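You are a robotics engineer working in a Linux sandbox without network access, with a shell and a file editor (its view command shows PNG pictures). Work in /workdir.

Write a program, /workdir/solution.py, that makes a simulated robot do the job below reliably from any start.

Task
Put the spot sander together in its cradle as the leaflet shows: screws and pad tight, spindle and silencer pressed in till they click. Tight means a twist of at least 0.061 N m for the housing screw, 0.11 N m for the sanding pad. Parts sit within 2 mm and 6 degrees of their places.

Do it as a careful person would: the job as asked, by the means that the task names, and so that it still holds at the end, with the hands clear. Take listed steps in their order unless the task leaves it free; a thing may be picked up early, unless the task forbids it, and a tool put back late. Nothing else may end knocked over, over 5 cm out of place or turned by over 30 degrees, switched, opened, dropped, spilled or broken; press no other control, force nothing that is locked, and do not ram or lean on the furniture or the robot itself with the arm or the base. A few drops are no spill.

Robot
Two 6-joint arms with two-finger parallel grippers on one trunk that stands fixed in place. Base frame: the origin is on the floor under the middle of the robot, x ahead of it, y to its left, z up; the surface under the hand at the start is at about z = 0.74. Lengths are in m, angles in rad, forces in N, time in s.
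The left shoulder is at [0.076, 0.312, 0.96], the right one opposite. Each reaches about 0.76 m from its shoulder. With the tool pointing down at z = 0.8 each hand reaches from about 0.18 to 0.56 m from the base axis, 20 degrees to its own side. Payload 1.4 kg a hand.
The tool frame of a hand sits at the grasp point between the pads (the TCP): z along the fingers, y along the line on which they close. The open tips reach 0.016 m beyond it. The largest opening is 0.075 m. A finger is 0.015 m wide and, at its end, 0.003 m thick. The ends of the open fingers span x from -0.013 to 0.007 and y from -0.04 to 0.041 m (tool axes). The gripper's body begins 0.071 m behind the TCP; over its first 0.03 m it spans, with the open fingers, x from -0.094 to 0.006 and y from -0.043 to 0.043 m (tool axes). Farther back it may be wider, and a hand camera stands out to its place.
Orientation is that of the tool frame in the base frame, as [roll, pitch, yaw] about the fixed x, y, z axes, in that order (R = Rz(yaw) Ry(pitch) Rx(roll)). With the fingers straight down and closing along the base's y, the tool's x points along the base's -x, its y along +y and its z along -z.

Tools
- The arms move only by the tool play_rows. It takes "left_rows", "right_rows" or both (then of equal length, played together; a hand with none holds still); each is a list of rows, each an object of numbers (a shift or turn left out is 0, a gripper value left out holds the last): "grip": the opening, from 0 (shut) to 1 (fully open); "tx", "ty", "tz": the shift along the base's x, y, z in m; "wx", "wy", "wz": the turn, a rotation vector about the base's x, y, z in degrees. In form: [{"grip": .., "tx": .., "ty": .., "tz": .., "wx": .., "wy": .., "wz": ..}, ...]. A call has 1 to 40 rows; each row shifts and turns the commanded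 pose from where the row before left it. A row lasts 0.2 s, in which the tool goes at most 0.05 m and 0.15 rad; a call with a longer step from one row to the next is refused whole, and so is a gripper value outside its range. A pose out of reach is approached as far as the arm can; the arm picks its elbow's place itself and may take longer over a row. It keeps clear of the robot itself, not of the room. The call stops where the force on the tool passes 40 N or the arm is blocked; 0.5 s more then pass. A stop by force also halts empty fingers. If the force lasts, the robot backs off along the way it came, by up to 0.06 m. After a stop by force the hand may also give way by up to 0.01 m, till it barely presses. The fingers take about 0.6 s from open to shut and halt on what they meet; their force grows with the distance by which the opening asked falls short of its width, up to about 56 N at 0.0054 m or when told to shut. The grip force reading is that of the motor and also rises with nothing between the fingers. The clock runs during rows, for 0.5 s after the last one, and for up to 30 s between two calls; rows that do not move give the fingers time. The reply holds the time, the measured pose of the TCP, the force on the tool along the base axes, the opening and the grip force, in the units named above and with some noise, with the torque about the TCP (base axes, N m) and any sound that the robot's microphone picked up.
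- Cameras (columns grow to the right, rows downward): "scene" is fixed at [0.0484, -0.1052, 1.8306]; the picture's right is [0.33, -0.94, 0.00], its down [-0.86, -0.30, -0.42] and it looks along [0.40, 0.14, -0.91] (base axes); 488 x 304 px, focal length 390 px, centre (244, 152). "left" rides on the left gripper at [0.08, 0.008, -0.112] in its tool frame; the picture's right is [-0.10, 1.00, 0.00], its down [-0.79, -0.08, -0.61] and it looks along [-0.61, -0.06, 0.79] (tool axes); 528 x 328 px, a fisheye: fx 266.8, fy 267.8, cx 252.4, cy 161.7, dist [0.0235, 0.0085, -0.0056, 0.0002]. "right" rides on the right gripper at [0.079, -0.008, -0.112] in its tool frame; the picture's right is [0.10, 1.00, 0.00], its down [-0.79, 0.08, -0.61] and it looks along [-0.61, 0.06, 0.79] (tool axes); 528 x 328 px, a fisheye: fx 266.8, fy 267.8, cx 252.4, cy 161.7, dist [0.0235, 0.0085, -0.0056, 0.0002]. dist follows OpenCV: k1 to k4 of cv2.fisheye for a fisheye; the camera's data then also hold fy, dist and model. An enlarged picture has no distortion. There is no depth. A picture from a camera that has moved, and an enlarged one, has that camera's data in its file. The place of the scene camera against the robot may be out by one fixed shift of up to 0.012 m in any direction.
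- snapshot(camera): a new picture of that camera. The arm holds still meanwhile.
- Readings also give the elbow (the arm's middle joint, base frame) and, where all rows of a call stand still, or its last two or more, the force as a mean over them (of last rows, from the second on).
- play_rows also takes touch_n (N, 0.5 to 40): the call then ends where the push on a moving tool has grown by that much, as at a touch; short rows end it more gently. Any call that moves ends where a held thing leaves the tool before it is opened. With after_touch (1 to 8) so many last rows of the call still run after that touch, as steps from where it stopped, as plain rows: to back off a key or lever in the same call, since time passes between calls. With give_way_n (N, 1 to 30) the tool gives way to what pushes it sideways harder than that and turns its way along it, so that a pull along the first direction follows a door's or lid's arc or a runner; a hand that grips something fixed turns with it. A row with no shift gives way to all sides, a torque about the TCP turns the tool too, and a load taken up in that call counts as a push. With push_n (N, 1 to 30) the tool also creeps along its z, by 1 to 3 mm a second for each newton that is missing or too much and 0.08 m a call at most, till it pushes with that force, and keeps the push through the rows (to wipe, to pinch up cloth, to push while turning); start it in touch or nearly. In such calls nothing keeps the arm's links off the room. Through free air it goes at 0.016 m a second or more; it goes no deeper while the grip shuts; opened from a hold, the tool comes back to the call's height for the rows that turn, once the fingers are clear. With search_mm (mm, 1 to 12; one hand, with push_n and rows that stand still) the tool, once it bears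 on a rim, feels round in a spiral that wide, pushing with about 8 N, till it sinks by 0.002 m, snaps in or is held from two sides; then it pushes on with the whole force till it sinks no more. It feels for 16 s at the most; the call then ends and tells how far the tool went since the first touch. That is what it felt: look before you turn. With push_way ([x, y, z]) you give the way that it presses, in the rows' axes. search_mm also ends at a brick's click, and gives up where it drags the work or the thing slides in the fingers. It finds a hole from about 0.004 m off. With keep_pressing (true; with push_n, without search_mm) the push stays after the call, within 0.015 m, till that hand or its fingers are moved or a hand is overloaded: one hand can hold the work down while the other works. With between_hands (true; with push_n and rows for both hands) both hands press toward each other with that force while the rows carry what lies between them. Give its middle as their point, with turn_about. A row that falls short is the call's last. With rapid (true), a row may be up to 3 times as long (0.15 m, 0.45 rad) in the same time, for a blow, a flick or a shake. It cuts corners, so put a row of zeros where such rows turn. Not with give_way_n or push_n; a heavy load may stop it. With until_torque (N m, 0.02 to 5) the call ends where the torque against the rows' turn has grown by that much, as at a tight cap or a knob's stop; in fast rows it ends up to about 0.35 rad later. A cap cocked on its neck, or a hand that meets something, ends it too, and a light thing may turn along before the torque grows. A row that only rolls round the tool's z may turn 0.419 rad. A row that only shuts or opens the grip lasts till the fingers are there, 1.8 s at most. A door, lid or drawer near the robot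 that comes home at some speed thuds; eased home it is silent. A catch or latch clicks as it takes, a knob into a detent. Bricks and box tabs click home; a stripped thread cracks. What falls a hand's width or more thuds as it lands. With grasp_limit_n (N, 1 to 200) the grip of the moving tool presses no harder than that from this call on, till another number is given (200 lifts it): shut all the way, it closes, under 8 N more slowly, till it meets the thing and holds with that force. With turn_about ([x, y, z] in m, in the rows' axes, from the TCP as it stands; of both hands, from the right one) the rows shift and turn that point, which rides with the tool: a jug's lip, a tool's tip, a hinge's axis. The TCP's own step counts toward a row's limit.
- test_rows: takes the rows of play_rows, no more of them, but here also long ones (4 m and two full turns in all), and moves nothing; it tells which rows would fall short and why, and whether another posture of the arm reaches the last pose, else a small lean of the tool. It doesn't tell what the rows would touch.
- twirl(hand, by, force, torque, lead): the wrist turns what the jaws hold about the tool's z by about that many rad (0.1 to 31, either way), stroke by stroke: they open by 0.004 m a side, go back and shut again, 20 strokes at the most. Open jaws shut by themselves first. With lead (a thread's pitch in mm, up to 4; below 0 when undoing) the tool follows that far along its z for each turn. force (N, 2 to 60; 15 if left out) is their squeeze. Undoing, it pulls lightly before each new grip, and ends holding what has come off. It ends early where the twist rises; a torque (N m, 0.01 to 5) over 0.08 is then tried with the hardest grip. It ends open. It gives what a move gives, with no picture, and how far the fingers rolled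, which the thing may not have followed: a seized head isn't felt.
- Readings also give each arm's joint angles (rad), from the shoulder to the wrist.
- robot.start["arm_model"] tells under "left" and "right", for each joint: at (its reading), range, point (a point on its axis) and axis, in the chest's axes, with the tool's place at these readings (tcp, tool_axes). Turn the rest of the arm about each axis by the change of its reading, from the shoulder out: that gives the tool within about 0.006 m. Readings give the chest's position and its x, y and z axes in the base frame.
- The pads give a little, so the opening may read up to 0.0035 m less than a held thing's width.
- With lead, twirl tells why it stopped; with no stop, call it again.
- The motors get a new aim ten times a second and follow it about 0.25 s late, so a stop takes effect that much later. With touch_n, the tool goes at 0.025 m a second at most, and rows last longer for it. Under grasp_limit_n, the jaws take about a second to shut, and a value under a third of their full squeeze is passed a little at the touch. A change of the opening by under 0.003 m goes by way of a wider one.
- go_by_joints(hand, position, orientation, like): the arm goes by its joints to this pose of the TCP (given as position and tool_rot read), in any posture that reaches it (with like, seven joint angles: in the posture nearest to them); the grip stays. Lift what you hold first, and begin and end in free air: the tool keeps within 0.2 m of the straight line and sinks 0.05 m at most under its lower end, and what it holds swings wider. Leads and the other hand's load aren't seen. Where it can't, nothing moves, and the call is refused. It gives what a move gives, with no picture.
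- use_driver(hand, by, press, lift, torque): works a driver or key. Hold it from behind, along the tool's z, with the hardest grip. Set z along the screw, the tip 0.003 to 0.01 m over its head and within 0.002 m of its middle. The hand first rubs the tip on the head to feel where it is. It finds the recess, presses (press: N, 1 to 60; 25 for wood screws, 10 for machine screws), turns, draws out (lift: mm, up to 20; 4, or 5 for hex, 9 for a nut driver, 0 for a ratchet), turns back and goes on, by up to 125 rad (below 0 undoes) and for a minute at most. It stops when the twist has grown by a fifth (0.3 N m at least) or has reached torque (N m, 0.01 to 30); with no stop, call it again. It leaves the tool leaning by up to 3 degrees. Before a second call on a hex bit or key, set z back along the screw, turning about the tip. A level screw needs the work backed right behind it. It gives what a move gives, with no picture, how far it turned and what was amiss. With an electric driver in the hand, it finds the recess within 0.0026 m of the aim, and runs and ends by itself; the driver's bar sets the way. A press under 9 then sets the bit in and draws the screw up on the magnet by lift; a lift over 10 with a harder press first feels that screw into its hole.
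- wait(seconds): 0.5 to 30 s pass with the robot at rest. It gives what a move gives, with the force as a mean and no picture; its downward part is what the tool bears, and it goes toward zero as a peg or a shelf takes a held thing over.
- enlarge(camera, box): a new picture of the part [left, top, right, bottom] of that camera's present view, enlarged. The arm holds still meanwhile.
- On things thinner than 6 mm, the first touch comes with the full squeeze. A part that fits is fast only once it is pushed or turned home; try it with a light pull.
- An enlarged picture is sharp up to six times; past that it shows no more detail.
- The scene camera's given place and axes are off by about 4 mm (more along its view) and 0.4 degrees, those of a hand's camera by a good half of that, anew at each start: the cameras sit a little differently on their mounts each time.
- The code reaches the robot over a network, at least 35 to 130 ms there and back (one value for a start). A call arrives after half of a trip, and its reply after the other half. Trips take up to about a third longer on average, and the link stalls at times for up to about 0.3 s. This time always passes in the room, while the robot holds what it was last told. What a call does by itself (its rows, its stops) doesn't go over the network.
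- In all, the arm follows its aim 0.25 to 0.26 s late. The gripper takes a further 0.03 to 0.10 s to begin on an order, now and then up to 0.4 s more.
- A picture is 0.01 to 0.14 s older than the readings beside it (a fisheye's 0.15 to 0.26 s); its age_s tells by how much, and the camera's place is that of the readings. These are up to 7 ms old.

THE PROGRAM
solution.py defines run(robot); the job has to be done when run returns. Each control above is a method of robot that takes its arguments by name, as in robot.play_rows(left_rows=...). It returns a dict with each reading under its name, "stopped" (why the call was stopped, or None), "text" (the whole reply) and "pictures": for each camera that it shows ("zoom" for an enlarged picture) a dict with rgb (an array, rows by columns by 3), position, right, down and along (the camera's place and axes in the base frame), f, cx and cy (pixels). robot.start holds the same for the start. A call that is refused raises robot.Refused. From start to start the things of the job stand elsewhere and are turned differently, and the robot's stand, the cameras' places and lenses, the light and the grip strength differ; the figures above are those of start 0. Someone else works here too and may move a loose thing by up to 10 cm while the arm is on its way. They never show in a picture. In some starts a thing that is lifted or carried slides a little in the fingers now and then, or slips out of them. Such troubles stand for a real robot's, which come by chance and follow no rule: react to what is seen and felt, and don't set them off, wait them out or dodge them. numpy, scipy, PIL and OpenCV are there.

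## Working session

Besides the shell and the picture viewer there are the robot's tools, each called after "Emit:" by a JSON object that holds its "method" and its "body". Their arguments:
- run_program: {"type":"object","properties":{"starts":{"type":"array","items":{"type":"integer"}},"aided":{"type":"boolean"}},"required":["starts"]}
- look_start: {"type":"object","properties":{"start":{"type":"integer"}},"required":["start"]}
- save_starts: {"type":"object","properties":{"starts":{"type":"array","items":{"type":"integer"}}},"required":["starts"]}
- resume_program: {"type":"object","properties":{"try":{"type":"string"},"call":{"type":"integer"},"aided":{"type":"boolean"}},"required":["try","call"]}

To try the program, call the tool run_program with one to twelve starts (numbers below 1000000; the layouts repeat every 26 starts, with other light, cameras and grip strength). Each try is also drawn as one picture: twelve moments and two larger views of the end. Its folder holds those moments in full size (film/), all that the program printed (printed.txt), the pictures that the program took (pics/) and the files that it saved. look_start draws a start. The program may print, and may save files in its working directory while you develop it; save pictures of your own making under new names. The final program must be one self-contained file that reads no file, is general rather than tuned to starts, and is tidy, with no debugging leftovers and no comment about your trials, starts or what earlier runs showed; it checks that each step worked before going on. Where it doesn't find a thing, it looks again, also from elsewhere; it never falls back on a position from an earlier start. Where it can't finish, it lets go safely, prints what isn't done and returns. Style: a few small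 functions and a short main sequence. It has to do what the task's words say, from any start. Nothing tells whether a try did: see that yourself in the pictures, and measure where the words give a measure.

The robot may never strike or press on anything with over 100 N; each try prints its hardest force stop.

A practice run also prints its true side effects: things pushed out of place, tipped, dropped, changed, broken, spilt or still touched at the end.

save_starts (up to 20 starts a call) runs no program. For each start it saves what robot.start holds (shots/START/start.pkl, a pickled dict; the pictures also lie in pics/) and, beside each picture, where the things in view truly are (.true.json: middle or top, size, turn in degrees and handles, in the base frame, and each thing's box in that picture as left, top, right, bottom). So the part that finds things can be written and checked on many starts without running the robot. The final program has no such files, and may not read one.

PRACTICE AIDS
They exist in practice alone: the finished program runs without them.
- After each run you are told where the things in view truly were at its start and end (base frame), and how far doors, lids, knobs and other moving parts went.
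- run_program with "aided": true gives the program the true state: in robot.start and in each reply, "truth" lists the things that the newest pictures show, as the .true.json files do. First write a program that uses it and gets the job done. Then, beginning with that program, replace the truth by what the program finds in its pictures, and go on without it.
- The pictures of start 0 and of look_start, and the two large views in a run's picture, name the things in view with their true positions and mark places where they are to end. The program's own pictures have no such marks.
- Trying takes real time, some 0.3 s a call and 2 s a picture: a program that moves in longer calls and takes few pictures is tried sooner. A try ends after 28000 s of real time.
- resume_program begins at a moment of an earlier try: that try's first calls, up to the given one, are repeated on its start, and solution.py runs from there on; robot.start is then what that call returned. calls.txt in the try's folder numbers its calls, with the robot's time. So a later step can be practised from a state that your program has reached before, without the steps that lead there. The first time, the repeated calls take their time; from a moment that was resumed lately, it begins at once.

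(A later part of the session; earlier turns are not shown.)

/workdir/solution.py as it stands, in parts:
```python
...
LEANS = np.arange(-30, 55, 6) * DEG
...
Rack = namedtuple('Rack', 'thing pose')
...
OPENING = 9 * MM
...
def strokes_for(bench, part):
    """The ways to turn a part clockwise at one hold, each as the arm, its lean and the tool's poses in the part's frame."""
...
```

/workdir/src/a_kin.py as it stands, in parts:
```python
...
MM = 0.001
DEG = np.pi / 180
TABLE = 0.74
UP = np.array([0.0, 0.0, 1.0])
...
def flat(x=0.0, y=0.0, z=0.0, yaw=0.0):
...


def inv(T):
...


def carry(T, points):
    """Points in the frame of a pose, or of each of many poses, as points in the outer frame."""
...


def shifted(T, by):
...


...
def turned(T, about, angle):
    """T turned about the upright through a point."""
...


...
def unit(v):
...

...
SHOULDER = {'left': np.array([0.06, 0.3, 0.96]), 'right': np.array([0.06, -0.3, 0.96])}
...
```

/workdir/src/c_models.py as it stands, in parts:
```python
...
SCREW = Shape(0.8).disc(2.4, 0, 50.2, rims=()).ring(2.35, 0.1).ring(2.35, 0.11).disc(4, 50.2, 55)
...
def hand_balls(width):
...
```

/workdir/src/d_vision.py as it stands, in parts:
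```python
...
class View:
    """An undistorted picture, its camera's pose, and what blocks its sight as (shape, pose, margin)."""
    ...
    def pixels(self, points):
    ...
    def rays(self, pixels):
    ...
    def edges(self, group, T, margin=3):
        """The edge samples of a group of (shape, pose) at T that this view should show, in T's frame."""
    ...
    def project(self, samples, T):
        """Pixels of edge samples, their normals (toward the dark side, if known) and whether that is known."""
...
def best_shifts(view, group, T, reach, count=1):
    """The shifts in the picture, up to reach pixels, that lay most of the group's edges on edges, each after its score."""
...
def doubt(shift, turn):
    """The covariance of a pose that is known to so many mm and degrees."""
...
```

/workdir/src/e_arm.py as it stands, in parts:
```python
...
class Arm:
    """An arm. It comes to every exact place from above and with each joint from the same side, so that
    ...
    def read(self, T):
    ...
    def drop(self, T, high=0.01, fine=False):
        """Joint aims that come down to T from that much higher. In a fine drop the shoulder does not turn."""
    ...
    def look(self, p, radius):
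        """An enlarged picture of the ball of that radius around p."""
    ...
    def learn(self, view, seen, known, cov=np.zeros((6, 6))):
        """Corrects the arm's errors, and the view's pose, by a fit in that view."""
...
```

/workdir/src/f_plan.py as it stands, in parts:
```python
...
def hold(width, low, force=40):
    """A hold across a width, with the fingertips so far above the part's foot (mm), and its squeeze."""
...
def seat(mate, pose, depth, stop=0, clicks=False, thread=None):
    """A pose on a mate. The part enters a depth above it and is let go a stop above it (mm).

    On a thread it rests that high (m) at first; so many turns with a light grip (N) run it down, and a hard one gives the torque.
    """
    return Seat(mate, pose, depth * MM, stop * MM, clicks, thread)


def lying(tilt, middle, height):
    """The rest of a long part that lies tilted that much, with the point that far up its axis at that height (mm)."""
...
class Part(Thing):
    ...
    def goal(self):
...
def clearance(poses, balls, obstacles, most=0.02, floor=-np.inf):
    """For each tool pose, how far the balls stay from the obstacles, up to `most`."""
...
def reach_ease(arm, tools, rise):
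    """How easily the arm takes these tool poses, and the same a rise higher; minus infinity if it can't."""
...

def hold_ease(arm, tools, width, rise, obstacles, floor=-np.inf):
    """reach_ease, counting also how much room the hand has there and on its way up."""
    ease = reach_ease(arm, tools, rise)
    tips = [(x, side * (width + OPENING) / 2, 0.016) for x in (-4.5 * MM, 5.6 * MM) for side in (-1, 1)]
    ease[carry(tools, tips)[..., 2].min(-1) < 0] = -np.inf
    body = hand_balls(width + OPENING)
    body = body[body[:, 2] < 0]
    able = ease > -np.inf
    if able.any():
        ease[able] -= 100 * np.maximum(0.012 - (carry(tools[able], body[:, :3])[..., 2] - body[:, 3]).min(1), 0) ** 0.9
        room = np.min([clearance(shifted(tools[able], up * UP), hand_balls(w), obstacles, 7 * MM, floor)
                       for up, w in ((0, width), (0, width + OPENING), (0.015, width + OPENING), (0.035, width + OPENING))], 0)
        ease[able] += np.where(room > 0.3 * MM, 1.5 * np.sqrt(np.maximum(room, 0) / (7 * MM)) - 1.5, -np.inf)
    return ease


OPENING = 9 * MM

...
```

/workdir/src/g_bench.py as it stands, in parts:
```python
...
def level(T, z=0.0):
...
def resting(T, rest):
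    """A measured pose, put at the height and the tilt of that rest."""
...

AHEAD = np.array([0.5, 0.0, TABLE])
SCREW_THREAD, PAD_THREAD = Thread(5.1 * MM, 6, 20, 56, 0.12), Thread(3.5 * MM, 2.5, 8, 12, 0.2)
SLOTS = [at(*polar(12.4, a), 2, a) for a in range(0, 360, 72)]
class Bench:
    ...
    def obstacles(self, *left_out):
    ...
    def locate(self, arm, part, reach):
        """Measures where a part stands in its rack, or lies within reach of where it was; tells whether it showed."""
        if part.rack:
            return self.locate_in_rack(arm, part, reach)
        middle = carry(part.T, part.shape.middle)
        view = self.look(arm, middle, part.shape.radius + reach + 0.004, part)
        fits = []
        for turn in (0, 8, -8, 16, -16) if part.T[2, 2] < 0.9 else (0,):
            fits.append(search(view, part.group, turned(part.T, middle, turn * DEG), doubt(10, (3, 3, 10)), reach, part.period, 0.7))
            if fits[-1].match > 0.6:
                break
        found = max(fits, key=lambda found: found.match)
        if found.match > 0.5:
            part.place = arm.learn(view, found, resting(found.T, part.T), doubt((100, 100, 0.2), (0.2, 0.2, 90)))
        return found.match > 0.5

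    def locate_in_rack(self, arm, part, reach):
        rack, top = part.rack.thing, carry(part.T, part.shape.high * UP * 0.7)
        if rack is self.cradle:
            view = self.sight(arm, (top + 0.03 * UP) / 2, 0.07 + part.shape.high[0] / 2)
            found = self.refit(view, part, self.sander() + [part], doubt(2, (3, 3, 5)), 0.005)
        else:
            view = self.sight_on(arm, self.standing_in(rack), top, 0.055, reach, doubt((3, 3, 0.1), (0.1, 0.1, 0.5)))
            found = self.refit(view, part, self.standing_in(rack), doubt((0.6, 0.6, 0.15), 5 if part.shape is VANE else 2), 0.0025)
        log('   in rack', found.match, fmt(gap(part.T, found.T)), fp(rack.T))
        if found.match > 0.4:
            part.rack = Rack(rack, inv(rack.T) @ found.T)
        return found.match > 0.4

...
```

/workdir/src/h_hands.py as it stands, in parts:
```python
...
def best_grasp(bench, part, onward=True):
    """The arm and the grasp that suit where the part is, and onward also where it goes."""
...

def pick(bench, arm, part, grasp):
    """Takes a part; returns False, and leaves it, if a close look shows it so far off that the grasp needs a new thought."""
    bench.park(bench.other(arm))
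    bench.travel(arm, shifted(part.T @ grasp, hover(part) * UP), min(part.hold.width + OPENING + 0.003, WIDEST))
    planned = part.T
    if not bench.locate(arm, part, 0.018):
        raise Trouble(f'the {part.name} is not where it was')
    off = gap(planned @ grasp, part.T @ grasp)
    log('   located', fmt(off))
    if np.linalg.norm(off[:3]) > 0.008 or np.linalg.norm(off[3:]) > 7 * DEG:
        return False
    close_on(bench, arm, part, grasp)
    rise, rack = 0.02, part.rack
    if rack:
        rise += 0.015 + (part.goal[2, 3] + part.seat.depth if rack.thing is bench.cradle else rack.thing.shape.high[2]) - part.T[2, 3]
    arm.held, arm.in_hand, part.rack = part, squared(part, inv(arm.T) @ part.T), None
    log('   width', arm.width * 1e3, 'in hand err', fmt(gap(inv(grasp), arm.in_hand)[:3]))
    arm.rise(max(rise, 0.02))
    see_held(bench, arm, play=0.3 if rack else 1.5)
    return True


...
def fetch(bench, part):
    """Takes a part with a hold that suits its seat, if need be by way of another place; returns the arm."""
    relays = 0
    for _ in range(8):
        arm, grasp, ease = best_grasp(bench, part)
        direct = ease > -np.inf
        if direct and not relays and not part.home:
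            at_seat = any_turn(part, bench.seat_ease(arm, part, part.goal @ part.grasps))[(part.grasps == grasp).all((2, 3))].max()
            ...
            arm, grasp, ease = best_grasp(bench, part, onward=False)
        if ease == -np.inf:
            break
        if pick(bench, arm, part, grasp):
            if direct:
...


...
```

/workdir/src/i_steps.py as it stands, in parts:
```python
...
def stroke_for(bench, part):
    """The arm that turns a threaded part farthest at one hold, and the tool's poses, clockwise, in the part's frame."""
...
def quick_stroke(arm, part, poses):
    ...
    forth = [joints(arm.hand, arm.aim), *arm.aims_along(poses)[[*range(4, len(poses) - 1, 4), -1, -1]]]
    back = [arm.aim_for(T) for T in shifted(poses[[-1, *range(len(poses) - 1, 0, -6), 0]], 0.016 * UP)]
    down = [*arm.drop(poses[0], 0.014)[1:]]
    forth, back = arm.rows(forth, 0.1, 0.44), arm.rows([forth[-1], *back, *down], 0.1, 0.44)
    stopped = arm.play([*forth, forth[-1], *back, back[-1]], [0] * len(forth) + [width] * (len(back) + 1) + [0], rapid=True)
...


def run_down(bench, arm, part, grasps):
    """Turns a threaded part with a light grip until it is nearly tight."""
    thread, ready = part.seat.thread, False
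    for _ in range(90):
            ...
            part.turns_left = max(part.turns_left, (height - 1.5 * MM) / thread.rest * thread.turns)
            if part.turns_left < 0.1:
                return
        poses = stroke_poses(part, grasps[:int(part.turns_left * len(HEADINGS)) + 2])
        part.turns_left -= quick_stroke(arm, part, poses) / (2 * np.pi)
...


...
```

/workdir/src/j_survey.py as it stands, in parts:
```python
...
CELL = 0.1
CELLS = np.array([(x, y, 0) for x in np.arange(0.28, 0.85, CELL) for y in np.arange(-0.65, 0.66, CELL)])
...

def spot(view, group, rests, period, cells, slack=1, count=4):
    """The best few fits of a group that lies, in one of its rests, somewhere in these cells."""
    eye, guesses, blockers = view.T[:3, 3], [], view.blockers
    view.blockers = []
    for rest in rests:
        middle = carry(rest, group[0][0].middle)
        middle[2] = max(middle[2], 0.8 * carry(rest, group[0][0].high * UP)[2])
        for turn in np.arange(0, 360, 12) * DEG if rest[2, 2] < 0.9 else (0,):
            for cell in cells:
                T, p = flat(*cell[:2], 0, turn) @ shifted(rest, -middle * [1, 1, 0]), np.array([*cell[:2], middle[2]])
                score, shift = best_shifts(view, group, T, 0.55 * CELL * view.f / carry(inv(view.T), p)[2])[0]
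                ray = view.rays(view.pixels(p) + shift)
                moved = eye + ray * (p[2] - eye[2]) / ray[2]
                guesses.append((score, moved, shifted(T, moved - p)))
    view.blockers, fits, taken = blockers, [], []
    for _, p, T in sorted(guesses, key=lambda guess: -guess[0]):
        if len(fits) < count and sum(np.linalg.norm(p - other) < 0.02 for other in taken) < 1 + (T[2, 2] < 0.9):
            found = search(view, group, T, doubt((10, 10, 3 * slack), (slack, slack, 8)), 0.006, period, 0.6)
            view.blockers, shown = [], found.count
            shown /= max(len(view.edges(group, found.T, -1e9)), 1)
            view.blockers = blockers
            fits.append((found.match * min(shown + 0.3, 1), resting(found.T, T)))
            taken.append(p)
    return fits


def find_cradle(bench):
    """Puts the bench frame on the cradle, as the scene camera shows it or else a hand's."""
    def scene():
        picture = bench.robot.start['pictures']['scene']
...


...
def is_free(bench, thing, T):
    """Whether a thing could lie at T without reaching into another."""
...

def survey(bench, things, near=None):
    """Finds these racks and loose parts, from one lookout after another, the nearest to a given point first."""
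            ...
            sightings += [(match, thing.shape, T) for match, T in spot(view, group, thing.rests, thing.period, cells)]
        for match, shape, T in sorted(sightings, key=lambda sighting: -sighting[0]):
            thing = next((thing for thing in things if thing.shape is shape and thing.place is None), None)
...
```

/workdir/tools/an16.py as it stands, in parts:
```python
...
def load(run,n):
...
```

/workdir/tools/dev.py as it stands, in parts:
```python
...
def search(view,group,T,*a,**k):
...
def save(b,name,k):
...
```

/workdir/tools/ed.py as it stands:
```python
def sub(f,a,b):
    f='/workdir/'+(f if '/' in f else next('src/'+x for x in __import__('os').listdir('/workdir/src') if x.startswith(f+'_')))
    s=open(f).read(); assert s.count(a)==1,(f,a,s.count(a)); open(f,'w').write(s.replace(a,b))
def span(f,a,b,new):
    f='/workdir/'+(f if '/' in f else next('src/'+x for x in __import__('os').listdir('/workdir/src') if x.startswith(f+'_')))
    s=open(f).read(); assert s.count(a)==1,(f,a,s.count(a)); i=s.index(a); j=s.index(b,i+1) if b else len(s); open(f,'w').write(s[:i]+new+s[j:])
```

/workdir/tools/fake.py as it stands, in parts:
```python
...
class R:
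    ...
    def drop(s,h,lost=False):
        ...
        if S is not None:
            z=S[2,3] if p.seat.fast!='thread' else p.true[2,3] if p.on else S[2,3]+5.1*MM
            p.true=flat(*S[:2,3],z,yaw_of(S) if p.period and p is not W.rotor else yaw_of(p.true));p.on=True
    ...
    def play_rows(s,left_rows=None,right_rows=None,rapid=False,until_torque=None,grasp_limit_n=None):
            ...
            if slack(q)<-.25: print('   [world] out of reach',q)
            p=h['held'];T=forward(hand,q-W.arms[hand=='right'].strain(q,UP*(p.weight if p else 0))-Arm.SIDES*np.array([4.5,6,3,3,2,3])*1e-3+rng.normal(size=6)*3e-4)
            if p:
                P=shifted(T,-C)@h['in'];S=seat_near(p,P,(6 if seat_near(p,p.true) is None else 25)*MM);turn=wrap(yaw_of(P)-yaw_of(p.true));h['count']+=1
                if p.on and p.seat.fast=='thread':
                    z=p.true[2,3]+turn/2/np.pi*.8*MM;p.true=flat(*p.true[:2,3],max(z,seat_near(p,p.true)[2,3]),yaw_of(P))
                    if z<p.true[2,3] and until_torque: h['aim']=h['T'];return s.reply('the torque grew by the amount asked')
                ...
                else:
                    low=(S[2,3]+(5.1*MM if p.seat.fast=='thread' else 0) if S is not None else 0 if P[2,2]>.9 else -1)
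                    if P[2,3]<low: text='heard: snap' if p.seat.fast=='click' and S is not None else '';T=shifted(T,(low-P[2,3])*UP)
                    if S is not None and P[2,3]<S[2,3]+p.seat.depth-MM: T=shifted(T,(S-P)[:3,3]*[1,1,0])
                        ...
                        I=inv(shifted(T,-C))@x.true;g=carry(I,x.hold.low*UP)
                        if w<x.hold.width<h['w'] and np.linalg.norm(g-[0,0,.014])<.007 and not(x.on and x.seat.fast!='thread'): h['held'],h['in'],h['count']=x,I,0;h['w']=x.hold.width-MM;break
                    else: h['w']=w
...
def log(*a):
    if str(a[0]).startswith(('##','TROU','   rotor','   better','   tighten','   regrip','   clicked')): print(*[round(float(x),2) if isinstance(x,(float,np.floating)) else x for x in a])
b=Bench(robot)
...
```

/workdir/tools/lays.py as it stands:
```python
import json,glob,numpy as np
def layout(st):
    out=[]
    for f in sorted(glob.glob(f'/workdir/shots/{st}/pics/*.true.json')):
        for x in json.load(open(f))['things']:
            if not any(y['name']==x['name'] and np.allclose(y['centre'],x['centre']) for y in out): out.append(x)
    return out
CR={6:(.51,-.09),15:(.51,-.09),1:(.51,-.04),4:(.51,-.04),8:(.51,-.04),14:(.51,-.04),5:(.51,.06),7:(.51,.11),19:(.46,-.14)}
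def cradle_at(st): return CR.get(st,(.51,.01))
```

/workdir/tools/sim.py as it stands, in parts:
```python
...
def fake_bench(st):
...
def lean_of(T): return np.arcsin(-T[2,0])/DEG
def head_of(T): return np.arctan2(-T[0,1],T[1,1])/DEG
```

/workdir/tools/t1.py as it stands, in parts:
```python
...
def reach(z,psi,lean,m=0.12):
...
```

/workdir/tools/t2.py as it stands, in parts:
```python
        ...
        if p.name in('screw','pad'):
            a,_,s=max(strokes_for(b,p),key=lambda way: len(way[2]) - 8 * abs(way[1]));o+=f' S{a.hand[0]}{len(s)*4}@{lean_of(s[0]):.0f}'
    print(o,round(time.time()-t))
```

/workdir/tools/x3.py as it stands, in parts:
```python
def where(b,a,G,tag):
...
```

```bash
cd /workdir; cat > /tmp/p2.py <<'E'
exec(open('/workdir/tools/ed.py').read())
span('f',"def hold_ease(","OPENING = ",'''def hold_ease(arm, tools, width, rise, obstacles, floor=-np.inf):
    """reach_ease, counting also how much room the hand has there and on its way up."""
    ease = reach_ease(arm, tools, rise)
    tips = [(x, side * (width + OPENING) / 2, 0.016) for x in (-4.5 * MM, 5.6 * MM) for side in (-1, 1)]
    ease[carry(tools, tips)[..., 2].min(-1) < 0] = -np.inf
    able, balls = ease > -np.inf, hand_balls(width + OPENING)
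    if able.any():
        room = np.min([clearance(shifted(tools[able], up * UP), hand_balls(w), obstacles, 7 * MM, floor)
                       for up, w in ((0, width), (0, width + OPENING), (0.015, width + OPENING), (0.035, width + OPENING))], 0)
        over_table = carry(tools[able], balls[:, :3])[..., 2] - balls[:, 3] - 0.15 * (0.016 - balls[:, 2]).clip(0, 0.08)
        room = np.minimum(room, over_table[:, balls[:, 2] < -0.01].min(1))
        ease[able] += np.where(room > 0.3 * MM, 1.5 * np.sqrt(np.maximum(room, 0) / (7 * MM)) - 1.5, -np.inf)
    return ease


''')
sub('g',"Thread(5.1 * MM, 6, 20, 56, 0.12), Thread(3.5 * MM, 2.5, 8, 12, 0.2)","Thread(5.1 * MM, 6.5, 28, 56, 0.12), Thread(3.5 * MM, 3.15, 8, 12, 0.2)")
sub('f',"with a light grip (N) run it down, and a hard one gives the torque.","with a light grip (N) run it down, and a hard one tests the torque.")
sub('i',"""            if part.turns_left < 0.1:
                return
""","""            if part.turns_left < 0.1:
                return height
""")
sub('i',"""    run_down(bench, arm, part, grasps)
    thread, stops, slid, height = part.seat.thread, 0, 0, 0
""","""    thread, stops, slid, height = part.seat.thread, 0, 0, run_down(bench, arm, part, grasps)
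""")
sub('i',"""with a light grip until it is nearly tight.""","""with a light grip until it should be tight; returns its height.""")
sub('tools/fake.py',"z=S[2,3] if p.seat.fast!='thread' else p.true[2,3] if p.on else S[2,3]+5.1*MM","z=S[2,3] if not p.seat.thread else p.true[2,3] if p.on else S[2,3]+p.seat.thread.rest")
sub('tools/fake.py',"if p.on and p.seat.fast=='thread':","if p.on and p.seat.thread:")
sub('tools/fake.py',"turn/2/np.pi*.8*MM","turn/2/np.pi*(.83 if p.shape is SCREW else 1.2)*MM")
sub('tools/fake.py',"(5.1*MM if p.seat.fast=='thread' else 0)","(p.seat.thread.rest if p.seat.thread else 0)")
sub('tools/fake.py',"p.seat.fast=='click'","p.seat.clicks")
sub('tools/fake.py',"not(x.on and x.seat.fast!='thread')","not(x.on and not x.seat.thread)")
sub('tools/fake.py',"-Arm.SIDES*np.array([4.5,6,3,3,2,3])*1e-3","-Arm.LEAD")
sub('tools/fake.py',"'   tighten'","'   hard','   resync'")
sub('tools/t2.py',"a,_,s=max(strokes_for(b,p),key=lambda way: len(way[2]) - 8 * abs(way[1]));","a,s=stroke_for(b,p);")
E
python3 /tmp/p2.py; (python3 tools/fake.py 7 | cut -c1-150 | tail -32) & python3 tools/t2.py 0 1 5 7 10 11 19; wait
```

```text
TROUBLE the fingers missed the screw
   [world] few edges cradle 8
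   [world] few edges cradle 8
   [world] few edges cradle 8
   [world] few edges cradle 8
TROUBLE not to be seen: screw
   [world] few edges cradle 8
   [world] few edges cradle 8
   [world] few edges cradle 8
   [world] few edges cradle 8
TROUBLE not to be seen: screw
   [world] few edges cradle 10
TROUBLE not to be seen: screw
   [world] few edges cradle 8
   [world] few edges cradle 8
   [world] few edges cradle 8
   [world] few edges cradle 8
TROUBLE not to be seen: screw
   [world] few edges cradle 10
TROUBLE not to be seen: screw
   [world] few edges cradle 8
   [world] few edges cradle 8
   [world] few edges cradle 8
   [world] few edges cradle 8
TROUBLE not to be seen: screw
   [world] few edges cradle 8
   [world] few edges cradle 8
   [world] few edges cradle 8
   [world] few edges cradle 8
TROUBLE not to be seen: screw
STOPPED 14 fitting the screw not to be seen: screw
sim 756 off: ['screw', 'screw', 'screw', 'spindle', 'silencer', 'pad']
leaflet 0.39621922 [169.00 -50.00 0.00 0.00 0.00 -0.86]
 0 | fir l0.7@18 | bro l0.9@18 | rot l0.8@24 | cyl l0.5@36 | van l0.8@18 | van l0.8@18 | gre r0.9@24 | sec r0.9@24 | hou pick0.9 goal0.8 | scr r0.8@30 Sl128@30 | scr r1.1@18 Sr168@30 | scr r0.8@30 Sl52@24 | spi r-0.2@60 | sil r1.2@12 | pad r1.0@24 Sl140@36 11
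leaflet 0.38065153 [147.00 0.00 0.00 0.00 0.00 -0.86]
 1 | fir r0.9@12 | bro r0.8@24 | rot l0.9@24 | cyl r0.6@-6 | van l0.7@24 | van l0.7@24 | gre r1.1@18 | sec r1.0@24 | hou r1.1@18 | scr r1.0@24 Sl116@30 | scr r1.2@12 Sr168@30 | scr r1.0@24 Sr48@24 | spi r0.3@42 | sil r1.2@12 | pad r1.1@18 Sr152@30 11
leaflet 0.35650313 [178.00 -25.00 0.00 0.00 0.00 0.00]
 5 | fir l0.9@12 | bro pick0.8 goal0.8 | rot l1.0@18 | cyl l1.1@12 | van l0.9@12 | van l0.9@12 | gre l1.0@12 | sec r0.8@30 | hou r0.7@30 | scr l0.6@36 Sl132@30 | scr r1.0@24 Sl136@30 | scr r0.6@36 Sl80@24 | spi r-0.1@54 | sil r1.1@18 | pad r0.8@30 Sl164@30 11
leaflet 0.38376743 [194.00 -34.50 0.00 0.00 0.00 3.72]
 7 | fir l0.9@12 | bro l0.9@12 | rot l1.1@12 | cyl l1.2@12 | van l0.9@12 | van l0.8@12 | gre l1.2@12 | sec l0.5@36 | hou pick1.0 goal1.0 | scr l0.8@30 Sl116@6 | scr r0.8@30 Sl148@30 | scr l0.6@36 Sl96@18 | spi r-0.4@66 | sil r0.9@24 | pad r0.6@36 Sl168@12 12
leaflet 0.3625 [165.50 100.00 0.00 0.00 0.00 -4.44]
10 | fir l0.7@18 | bro l0.9@18 | rot l1.0@18 | cyl l1.1@18 | van l0.8@18 | van l0.8@18 | gre r0.9@24 | sec l1.1@18 | hou r0.7@30 | scr r0.8@30 Sl128@30 | scr r1.1@18 Sr168@30 | scr r0.8@30 Sl52@24 | spi r-0.4@66 | sil r1.2@12 | pad r1.0@24 Sl140@36 10
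leaflet 0.31319553 [159.50 -34.50 0.00 0.00 0.00 -0.72]
11 | fir l0.7@18 | bro l0.6@24 | rot l1.1@18 | cyl pick-inf goal0.9 | van l0.8@18 | van l0.8@18 | gre r-1.1@30 | sec l1.1@18 | hou r0.9@24 | scr r0.8@30 Sl128@30 | scr r1.1@18 Sr168@30 | scr r0.8@30 Sl52@24 | spi r0.3@42 | sil r1.2@12 | pad r1.0@24 Sl140@36 10
leaflet 0.2999153 [203.00 25.00 0.00 0.00 0.00 9.74]
19 | fir r1.0@0 | bro r0.8@24 | rot r1.2@12 | cyl l0.5@36 | van l0.6@30 | van l0.6@30 | gre r1.0@6 | sec l0.8@30 | hou r1.1@12 | scr r1.2@12 Sr160@0 | scr r1.2@12 Sr168@30 | scr r1.2@12 Sr168@0 | spi r0.3@42 | sil r1.2@12 | pad r1.2@12 Sr168@0 12
```

```bash
cd /workdir; cat > tools/t5.py <<'E'
exec(open('/workdir/tools/sim.py').read())
def log(*a): pass
for st in map(int,sys.argv[1:]):
    b=fake_bench(st);o=f'{st:2d}'
    for p in(*b.bearings,b.bronze,b.rotor,b.cylinder,b.grey,b.housing,b.spindle):
        a,g,e=best_grasp(b,p,False);c=carry(p.T,p.shape.middle)
        r=min(np.hypot(*(c-x.model.base-SHOULDER[x.hand])[:2]) for x in b.arms)
        if e<.3 or r>.6: o+=f" | {p.name[:6]} r{r:.3f} {a.hand[0]}{e:.1f}@{lean_of(g):.0f} at {(c-a.model.base)[:2].round(2)}"
    print(o)
E
(python3 tools/t5.py 0 1 2 3 4 5 6 7 8 9 > /tmp/a.txt &  python3 tools/t5.py 10 11 12 13 14 15 16 17 18 19 > /tmp/b.txt; wait); cat /tmp/a.txt /tmp/b.txt; python3 tools/fake.py 7 | cut -c1-150 | grep -v "few edges" | awk '/screw/{f=1} f' | head -12
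```

```text
 0 | cylind r0.611 l0.7@36 at [0.67 0.26]
 1
 2 | grey p r0.510 r0.3@12 at [ 0.55 -0.17] | spindl r0.520 r-1.4@90 at [ 0.57 -0.38]
 3 | bronze r0.615 l0.7@36 at [0.62 0.04] | rotor r0.607 l0.7@36 at [0.67 0.26]
 4
 5
 6 | bronze r0.613 r0.1@42 at [0.62 0.05]
 7 | second r0.630 l0.7@36 at [0.63 0.03]
 8
 9 | bronze r0.645 l0.6@42 at [0.7  0.37]
10
11 | cylind r0.689 l-inf@-30 at [0.75 0.26] | grey p r0.593 r-1.2@30 at [ 0.6  -0.06]
12
13
14
15
16 | rotor r0.631 r0.7@36 at [ 0.63 -0.02] | spindl r0.498 r-1.6@-60 at [ 0.53 -0.12]
17
18 | bronze r0.590 l-1.2@30 at [0.6  0.06]
19
##### screw left ease 0.76 direct True lean 30.0
##### screw right ease 0.76 direct True lean 30.0
   regrip 7.0 [-0.27 -2.77 -1.10 -0.29 0.17 -0.26]
   [world] on table screw [-25.66 -232.02 0.00 0.00 0.00 0.05]
   regrip 0.0 [-0.04 0.24 -0.18 -0.07 -0.02 -0.03]
   regrip 0.0 [-0.14 0.37 -0.10 0.02 -0.01 -0.04]
TROUBLE the fingers missed the screw
TROUBLE not to be seen: screw
TROUBLE not to be seen: screw
TROUBLE not to be seen: screw
TROUBLE not to be seen: screw
TROUBLE not to be seen: screw
```

```bash
cd /workdir; cat > /tmp/p3.py <<'E'
exec(open('/workdir/tools/ed.py').read())
sub('h',"def pick(bench",'''def far_grasp(bench, part):
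    """The arm and a grasp on the near side of a part that lies just beyond the usual reach."""
    place, p = part.place, part.place[:3, 3]
    inward = unit(min(((SHOULDER[arm.hand] + arm.model.base - p) * [1, 1, 0] for arm in bench.arms), key=np.linalg.norm))
    part.place = shifted(place, 0.014 * inward)
    arm, grasp, ease = best_grasp(bench, part, onward=False)
    part.place = place
    return arm, inv(place) @ shifted(place @ grasp, 0.006 * inward), ease


def pick(bench''')
sub('h',"""        if ease == -np.inf:
            break
""","""        if ease == -np.inf and not part.rack:
            arm, grasp, ease = far_grasp(bench, part)
        if ease == -np.inf:
            break
""")
sub('tools/fake.py',"        else:\n            xy=","        elif p.home and not lost and np.linalg.norm((p.true-p.home.thing.true@p.home.pose)[:3,3])<.004: pass\n        else:\n            xy=")
E
python3 /tmp/p3.py; cat > tools/t6.py <<'E'
exec(open('/workdir/tools/sim.py').read())
def log(*a): pass
b=fake_bench(int(sys.argv[1]))
for p in b.parts[1:-3]: p.sits=p.seat.pose
for part in b.screws[::2]:
  for arm in b.arms:
    tools=level(part.goal,part.goal[2,3])@part.grasps
    e=hold_ease(arm,tools,part.hold.width,.015,b.obstacles(part),part.goal[2,3]+part.hold.low+3*MM);r=reach_ease(arm,tools,.015)
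    hs=np.array([head_of(T) for T in tools[0]]);o=np.argsort(hs);o=o[np.abs(hs[o])<150]
    print(arm.hand,part.goal[:2,3].round(3),'headings',hs[o][0].round(),'..')
    for i in range(4,13):
        print('%3d '%round(LEANS[i]/DEG)+''.join('.' if r[i,j]<-9 else 'x' if e[i,j]<-9 else '-' if e[i,j]<-1 else 'o' if e[i,j]<-.6 else str(int(min(9,(e[i,j]+.6)*5))) for j in o))
E
python3 tools/t6.py 0
```

```text
left [0.   0.03] headings -148.0 ..
 -6 xxxxxx................................................2566531..............
  0 xxxxx..................................................35653...............
  6 .x........................................................32...............
 12 ....................xxxxxxxxxxxxx000000o...................................
 18 ...........1345554443221xxxxxxx12333333321xxxxxxoo.........................
 24 ..........2455555554433211xxxxx12233333211xxxxxxxx-........................
 30 .........04555666555443332221122223333221xxxxxxxxxx........................
 36 .........15555566665554443332222223332221xxxxxxxxxx........................
 42 .........15555555555554444333332223332210xxxxxxxxxx........................
right [0.   0.03] headings -148.0 ..
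 -6 ...........................................................................
  0 ...........................................................................
  6 ...........................................................................
 12 ...........................................................................
 18 ...........................................................................
 24 .......................................oooxxxxxxxx11100....................
 30 ..................................1333221xxxxxxxxxxxx0123331...............
 36 ................................122232221xxxxxxxxxxxxxxx011220.............
 42 ...............................2222222211xxxxxxxxxxxxxxxxxxxxxx............
left [ 0.03 -0.02] headings -148.0 ..
 -6 ...........................................................................
  0 ...........................................................................
  6 ...........................................................................
 12 ...........................................................................
 18 ...........................................................................
 24 .......................0134455544320.......................................
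 30 .................xxxxxx01233444433210xxxxx.................................
 36 ..............xxxxxxxxxxxx11222210xxxxxxxxxx...............................
 42 .............xxxxxxxxxxxxxxxxxxxxxxxxxxxxxxxx..............................
right [ 0.03 -0.02] headings -148.0 ..
 -6 ...........................................................................
  0 ...........................................................................
  6 ...........................................................................
 12 ...........................................................................
 18 ...........................................................................
 24 ....................................0111xxxxxxxx122321o....................
 30 ................................23210xxxxxxxxxxxx1223333220................
 36 ..............................1110xxxxxxxxxxxxxxx122233222220..............
 42 .............................xxxxxxxxxxxxxxxxxxxx1122222222222.............
```

```bash
cd /workdir; sed -n '497,506p;547,551p' runs/023_start19/calls.txt | cut -c1-170
```

```text
497 743.0 s play_rows
498 744.0 s play_rows
499 747.2 s play_rows
500 749.1 s play_rows
501 750.5 s play_rows
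502 754.1 s play_rows
503 755.1 s play_rows
504 758.3 s play_rows
505 760.2 s play_rows
506 761.6 s play_rows
547 851.3 s play_rows
548 852.2 s play_rows
549 854.6 s play_rows
550 856.6 s play_rows
551 857.6 s play_rows
```

```bash
cd /workdir; ls runs/023_start1/top03[12]* ; python3 tools/mont.py v/a.png 2 0.55 $(ls runs/023_start1/top03[12]* | head -2); cat tools/an16.py | head -30
```

```text
runs/023_start1/top0322.png
runs/023_start1/top0327.png
exec(open('/workdir/tools/sim.py').read())
from PIL import Image
def load(run,n):
    j=json.load(open(f'/workdir/runs/{run}/pics/{n:03d}_zoom.json'));j['rgb']=np.array(Image.open(f'/workdir/runs/{run}/pics/{n:03d}_zoom.png').convert('RGB'));return j
def state(run,k): return pickle.load(open(glob.glob(f'/workdir/runs/{run}/s_*_{k:02d}_*.pkl')[0],'rb'))
def view_of(run,n,st,h=0):
    a=st['arms'][h];m=Calibration(a['hand'],[0,0,0]);m.__dict__.update(a['model']);p=load(run,n)
    q=joints(a['hand'],camera_pose(p)@inv(a['mount']));return View(p,m.true_pose(q)@a['lens']@pose(R=rot(m.x[33:]))),q
if __name__=='__main__' and sys.argv[0].endswith('an16.py'):
    run='022_start3';st=state(run,2);g=[(CRADLE,I4),(HEAD,I4)]
    for n in (22,23,120,121,122,127,137,138,139,156,157,158):
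        v,q=view_of(run,n,st)
        best=max((search(v,g,swung(v,I4,np.array([0,dy])),doubt(20,8),.04) for dy in(0,-70,-140,-200)),key=lambda f:f.match)
        cam=inv(best.T)@v.T
        T=cam@inv(st['arms'][0]['lens']);m=Calibration('left',[0,0,0]);m.__dict__.update(st['arms'][0]['model'])
        print(n,'q',q,'m %.2f'%best.match,'cam err',fmt(gap(v.T,cam)),'dq',((m.read_joints(T)-q)*1e3).round())
```

View /workdir/v/a.png

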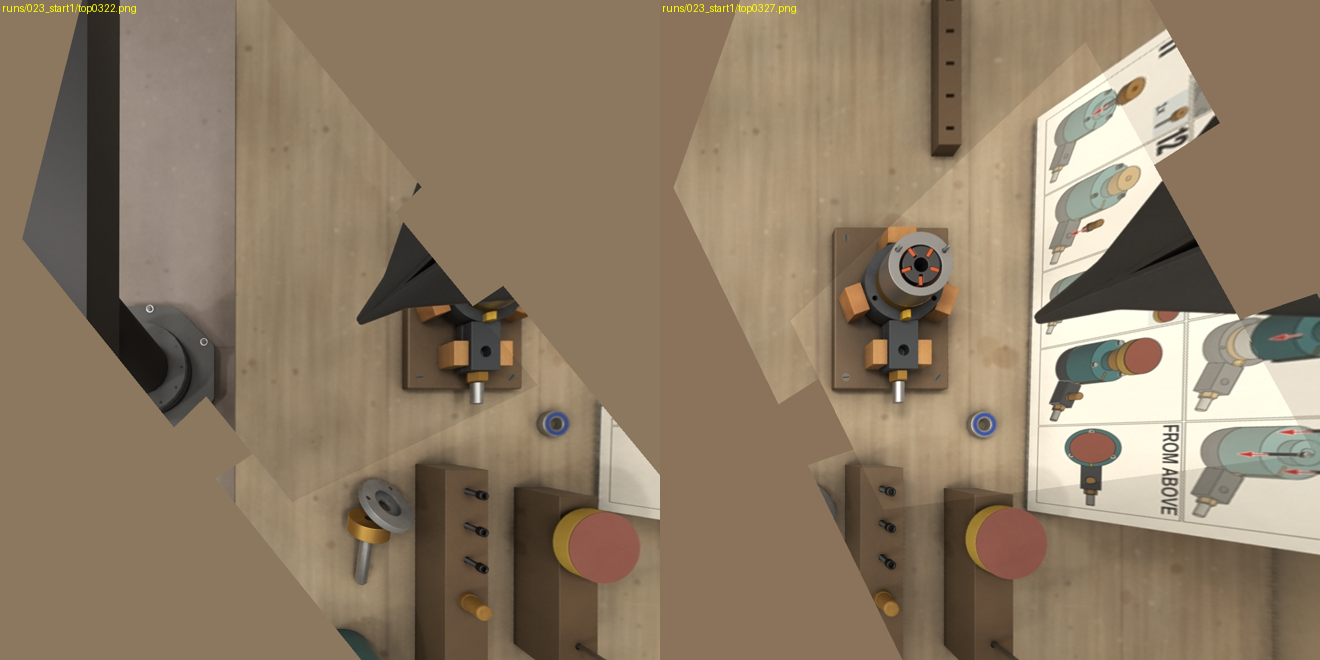

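```bash
cd /workdir; cat > /tmp/p4.py <<'E'
exec(open('/workdir/tools/ed.py').read())
sub('g',"""AHEAD = np""",'''def at_rest(thing, T):
    """A measured pose, put into the rest on the table that it is near to; None if the thing lies askew."""
    for rest in thing.rests:
        if abs(carry(T, thing.shape.middle) - carry(rest, thing.shape.middle))[2] < 7 * MM and T[:3, 2] @ resting(T, rest)[:3, 2] > 0.99:
            return resting(T, rest)


AHEAD = np''')
span('g',"        middle = carry(part.T, part.shape.middle)\n        view = self.look(arm, middle, part.shape.radius + reach","    def locate_in_rack",'''        middle, tilt = carry(part.T, part.shape.middle), 6 if at_rest(part, part.T) is None else 3
        view = self.look(arm, middle, part.shape.radius + reach + 0.004, part)
        fits = []
        for turn in (0, 8, -8, 16, -16) if part.T[2, 2] < 0.9 else (0,):
            fits.append(search(view, part.group, turned(part.T, middle, turn * DEG), doubt(10, (tilt, tilt, 10)), reach, part.period, 0.7))
            if fits[-1].match > 0.6:
                break
        found = max(fits, key=lambda found: found.match)
        if found.match > 0.5:
            rest = at_rest(part, found.T)
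            part.place = found.T if rest is None else arm.learn(view, found, rest, doubt((100, 100, 0.2), (0.2, 0.2, 90)))
        return found.match > 0.5

''')
sub('j',"if rest[2, 2] < 0.9 else (0,):","if rest[2, 2] < 0.99 else (0,):")
sub('j',"< 1 + (T[2, 2] < 0.9):","< 1 + (T[2, 2] < 0.99) + (slack > 5):")
sub('j',"fits.append((found.match * min(shown + 0.3, 1), resting(found.T, T)))","fits.append((found.match * min(shown + 0.3, 1), found.T if slack > 5 else resting(found.T, T)))")
sub('j',"def survey(",'''def askew(part):
    """The ways in which a fallen part may lie on other things, or lean on them."""
    radius, middle = part.shape.high[0] / MM, part.shape.middle[2] / MM
    return [shifted(rest, height * UP) for rest in part.rests for height in (0.015, 0.042, 0.07)] + [
        lying(tilt, middle, radius * np.sin(tilt * DEG) + middle * np.cos(tilt * DEG) + 3) for tilt in range(15, 91, 15)]


def survey(''')
sub('j',"""        for match, shape, T in sorted(sightings""","""            if near is not None and max(sighting[0] for sighting in [(0,), *sightings]) < 0.7:
                found = spot(view, group, askew(thing), thing.period, cells, 8, 10)
                sightings += [(match - 0.04, thing.shape, T) for match, T in found if match > 0.6]
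        for match, shape, T in sorted(sightings""")
sub('i',"""    down = [*arm.drop(poses[0], 0.014)[1:]]
""","""    down = arm.drop(poses[0])[-4:]
""")
sub('i',"[-1, *range(len(poses) - 1, 0, -6), 0]], 0.016 * UP)","[*range(len(poses) - 1, 0, -6), 0]], 0.016 * UP)")
E
python3 /tmp/p4.py; cat > tools/an17.py <<'E'
exec(open('/workdir/tools/sim.py').read())
from PIL import Image
run,k=sys.argv[1],int(sys.argv[2]);b=fake_bench(int(run.split('start')[1]))
st=pickle.load(open(glob.glob(f'runs/{run}/s_*_{k:02d}_*.pkl')[0],'rb'));th=b.fixtures+b.parts
for p,d in zip(th,st['things']):
    p.place,p.sits,p.rack=d['place'],d['sits'],d['rack'] and Rack(th[d['rack'][0]],d['rack'][1])
    if d['pose'] is not None: p.seat=p.seat._replace(pose=d['pose'])
part=getattr(b,sys.argv[3]);part.place=None;part.rack=None
for d in pickle.load(open(f'runs/{run}/data.pkl','rb')):
    if d[0]=='top' and d[1] in map(int,sys.argv[4:]):
        _,n,T,f,c,mid=d;v=View(dict(rgb=np.array(Image.open(f'runs/{run}/top{n:04d}.png').convert('RGB')),f=f,cx=c[0]+.5,cy=c[1]+.5),T)
        v.blockers=[(s,T,1.5*MM) for s,T in b.obstacles()]
        cells=CELLS+TABLE*UP+b.arms[0].model.base;cells=cells[np.abs(cells-mid).max(1)<.3];t=time.time()
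        for rests,sl,c in((part.rests,1,4),(askew(part),8,10)):
            r=sorted(spot(v,part.group,rests,part.period,cells,sl,c),key=lambda x:-x[0])
            print(n,len(cells),round(time.time()-t),[(round(float(m),2),(carry(T,part.shape.middle)*1e3).round().tolist(),round(np.arccos(T[2,2])/DEG)) for m,T in r[:5]])
        part.place=r[0][1];print(is_free(b,part,part.place),[(a.hand,lean_of(g),e) for a,g,e in(best_grasp(b,part),best_grasp(b,part,False))]);part.place=None
E
python3 tools/an17.py 023_start1 9 grey 322 327
```

```text
leaflet 0.38065153 [147.00 0.00 0.00 0.00 0.00 -0.86]
322 24 5 [(0.39, [-90.0, -223.0, 4.0], 0), (0.22, [-86.0, -277.0, 4.0], 0), (0.1, [107.0, -132.0, 4.0], 0), (0.0, [19.0, -55.0, 4.0], 0)]
322 24 24 [(0.8, [-113.0, -76.0, 85.0], 59), (0.7, [-76.0, -51.0, 22.0], 59), (0.7, [-238.0, 134.0, 30.0], 92), (0.67, [38.0, -227.0, 32.0], 46), (0.64, [42.0, -283.0, 28.0], 46)]
True [('left', np.float64(-29.99999999999998), np.float64(-inf)), ('right', np.float64(54.00000000000001), np.float64(0.720941622106061))]
327 30 3 [(0.12, [109.0, -136.0, 4.0], 0), (0.0, [31.0, 41.0, 4.0], 0), (0.0, [221.0, -169.0, 4.0], 0), (0.0, [215.0, -78.0, 4.0], 0)]
327 30 22 [(0.88, [156.0, -220.0, 87.0], 86), (0.61, [135.0, -174.0, 16.0], 47), (0.38, [174.0, -235.0, 30.0], 94), (0.34, [143.0, 45.0, 25.0], 47), (0.32, [152.0, 89.0, 16.0], 48)]
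True [('left', np.float64(-29.99999999999998), np.float64(-inf)), ('left', np.float64(-29.99999999999998), np.float64(-inf))]
```

```bash
cd /workdir; grep -n "^def draw" -A12 tools/lib.py | head -20; cat >> tools/an17.py <<'E'
        im=v.rgb.copy()
        for m,T in r:
            s=v.edges(part.group,T)
            if len(s):
                uv=v.project(s,T)[0]
                for p in uv: cv2.circle(im,(int(p[0]),int(p[1])),1,(0,255,0),-1)
                cv2.putText(im,'%.2f %d'%(m,len(s)),tuple(uv.min(0).astype(int).tolist()),0,.6,(255,0,255),2)
        Image.fromarray(im[300:1200,200:1200]).save('v/a.png')
E
python3 tools/an17.py 023_start1 9 grey 322 >/dev/null
```

```text
6:def draw(view,items,scale=1):
7-    im=cv2.resize(view.rgb,None,fx=scale,fy=scale,interpolation=cv2.INTER_CUBIC)
8-    for group,T in items:
9-        s=view.edges(group,T)
10-        if len(s)<1: continue
11-        uv,n,sg=view.project(s,T);o,c=view.nearest_edges(uv,n,sg,2)
12-        for p,oo in zip((uv+.5)*scale-.5,o):
13-            cv2.circle(im,(int(p[0]*16),int(p[1]*16)),14,(0,255,0) if abs(oo)<1 else (255,0,255),-1,cv2.LINE_AA,4)
14-    return im
15-def readpose(r,h): return pose(r[h+'_position'],Rotation.from_euler('xyz',r[h+'_tool_rot']).as_matrix())
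16-I4=np.eye(4)
17-def fmt(d): return '['+' '.join('%.2f'%x for x in np.r_[d[:3]/MM,d[3:]/DEG])+']'
18-def bundle(make,par,items,iters=6,reach=(6,4,3,3,2,2),free=None):
```

View /workdir/v/a.png

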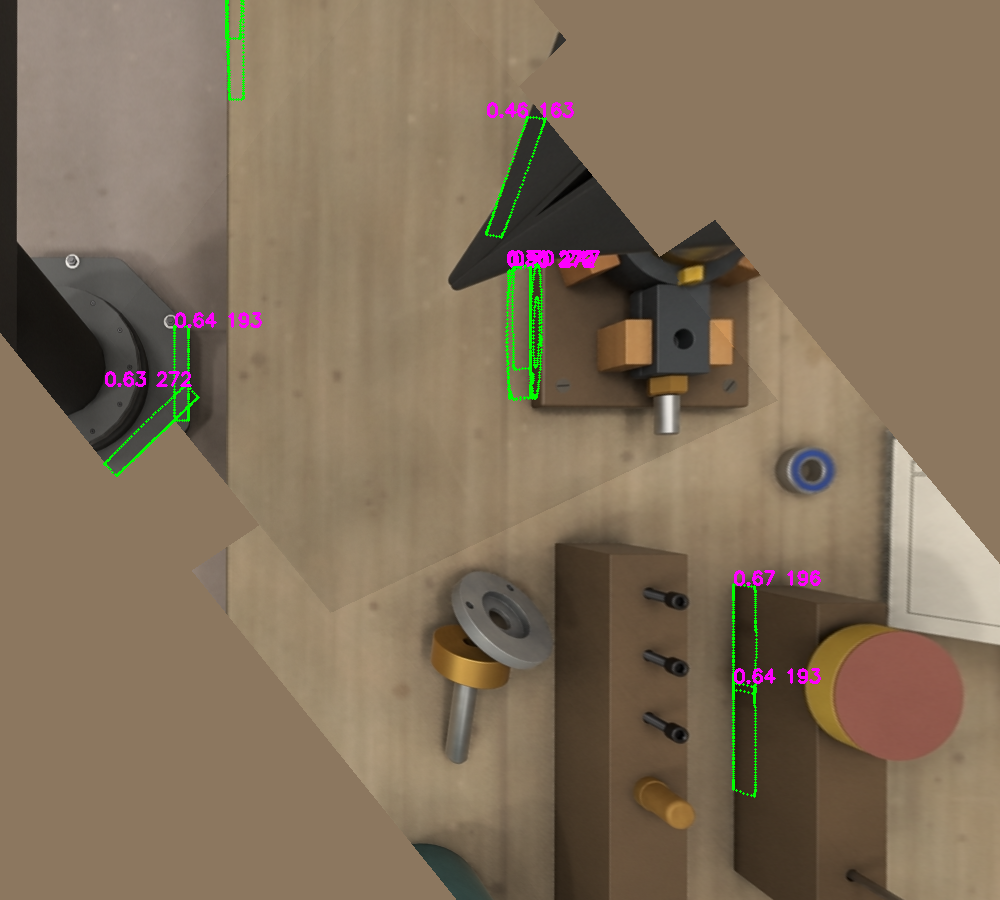

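```bash
cd /workdir; cat > /tmp/p5.py <<'E'
exec(open('/workdir/tools/ed.py').read())
span('j',"def spot(","def find_cradle(",'''def spot(view, group, rests, period, cells, slack=1, count=4):
    """The best few fits of a group that lies, in one of its rests, somewhere in these cells.
    A disc is not looked for edge-on, since any straight edge would then do."""
    shape, eye, guesses, blockers = group[0][0], view.T[:3, 3], [], view.blockers
    view.blockers = []
    for rest in rests:
        middle = carry(rest, shape.middle)
        middle[2] = max(middle[2], 0.8 * carry(rest, shape.high * UP)[2])
        for turn in np.arange(0, 360, 12) * DEG if rest[2, 2] < 0.99 else (0,):
            for cell in cells:
                T, p = flat(*cell[:2], 0, turn) @ shifted(rest, -middle * [1, 1, 0]), np.array([*cell[:2], middle[2]])
                if shape.high[2] > shape.high[0] or unit(eye - p) @ T[:3, 2] > 0.45:
                    score, shift = best_shifts(view, group, T, 0.55 * CELL * view.f / carry(inv(view.T), p)[2])[0]
                    ray = view.rays(view.pixels(p) + shift)
                    moved = eye + ray * (p[2] - eye[2]) / ray[2]
                    guesses.append((score, moved, shifted(T, moved - p)))
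    view.blockers, fits, taken = blockers, [], []
    for _, p, T in sorted(guesses, key=lambda guess: -guess[0]):
        if len(fits) < count and sum(np.linalg.norm(p - other) < 0.02 for other in taken) < 1 + (T[2, 2] < 0.99) + (count > 4):
            found = search(view, group, T, doubt((10, 10, 3 * slack), (slack, slack, 8)), 0.006, period, 0.6)
            view.blockers, shown = [], found.count
            shown /= max(len(view.edges(group, found.T, -1e9)), 1)
            view.blockers = blockers
            fits.append((found.match * min(shown + 0.3, 1), found.T if count > 4 else resting(found.T, T)))
            taken.append(p)
    return fits


''')
E
python3 /tmp/p5.py; python3 tools/an17.py 023_start1 9 grey 327 322 $(ls runs/023_start1/top03[3-7]* | head -3 | sed 's/.*top0*//;s/.png//')
```

```text
leaflet 0.38065153 [147.00 0.00 0.00 0.00 0.00 -0.86]
322 24 5 [(0.39, [-90.0, -223.0, 4.0], 0), (0.22, [-86.0, -277.0, 4.0], 0), (0.1, [107.0, -132.0, 4.0], 0), (0.0, [19.0, -55.0, 4.0], 0)]
322 24 18 [(0.79, [-89.0, -218.0, 24.0], 50), (0.79, [-89.0, -218.0, 24.0], 50), (0.45, [-83.0, -218.0, 17.0], 57), (0.38, [-123.0, -211.0, 69.0], 5), (0.36, [-102.0, -230.0, 19.0], 32)]
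True [('right', np.float64(36.000000000000014), np.float64(0.41111615253836375)), ('right', np.float64(54.00000000000001), np.float64(0.643184480168415))]
327 30 3 [(0.12, [109.0, -136.0, 4.0], 0), (0.0, [31.0, 41.0, 4.0], 0), (0.0, [221.0, -169.0, 4.0], 0), (0.0, [215.0, -78.0, 4.0], 0)]
327 30 21 [(0.57, [-2.0, -2.0, 64.0], 0), (0.56, [-5.0, -6.0, 54.0], 5), (0.18, [22.0, 18.0, 36.0], 60), (0.0, [24.0, 32.0, 14.0], 15), (0.0, [24.0, 32.0, 14.0], 15)]
False [('left', np.float64(-29.99999999999998), np.float64(-inf)), ('left', np.float64(-29.99999999999998), np.float64(-inf))]
332 24 3 [(0.29, [-17.0, -75.0, 4.0], 0), (0.23, [-97.0, -248.0, 4.0], 0), (0.0, [-94.0, -423.0, 4.0], 0), (0.0, [-31.0, 15.0, 4.0], 0)]
332 24 19 [(0.35, [-36.0, -90.0, 14.0], 48), (0.33, [-37.0, -93.0, 16.0], 94), (0.3, [-49.0, -99.0, 37.0], 80), (0.27, [-42.0, -8.0, 18.0], 14), (0.23, [-40.0, -4.0, 15.0], 19)]
False [('left', np.float64(-29.99999999999998), np.float64(-inf)), ('left', np.float64(-29.99999999999998), np.float64(-inf))]
337 30 2 [(0.14, [25.0, -78.0, 4.0], 0), (0.0, [18.0, 30.0, 4.0], 0), (0.0, [223.0, -155.0, 4.0], 0), (0.0, [216.0, -65.0, 4.0], 0)]
337 30 18 [(0.53, [-6.0, -10.0, 56.0], 7), (0.3, [-12.0, -79.0, 44.0], 44), (0.29, [-8.0, -75.0, 39.0], 48), (0.0, [23.0, 44.0, 14.0], 15), (0.0, [24.0, 45.0, 14.0], 15)]
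False [('right', np.float64(18.000000000000007), np.float64(-2.1174032968584586)), ('right', np.float64(12.0), np.float64(-2.2710999003522794))]
343 30 3 [(0.27, [-291.0, 152.0, 4.0], 0), (0.25, [-263.0, 127.0, 4.0], 0), (0.13, [-15.0, 50.0, 4.0], 0), (0.13, [76.0, 291.0, 4.0], 0)]
343 30 19 [(0.42, [-288.0, 164.0, 5.0], 56), (0.41, [-287.0, 166.0, 14.0], 56), (0.36, [-285.0, 160.0, 22.0], 55), (0.35, [-286.0, 150.0, 35.0], 64), (0.34, [-282.0, 146.0, 8.0], 58)]
True [('left', np.float64(-29.99999999999998), np.float64(-inf)), ('left', np.float64(-29.99999999999998), np.float64(-inf))]
```

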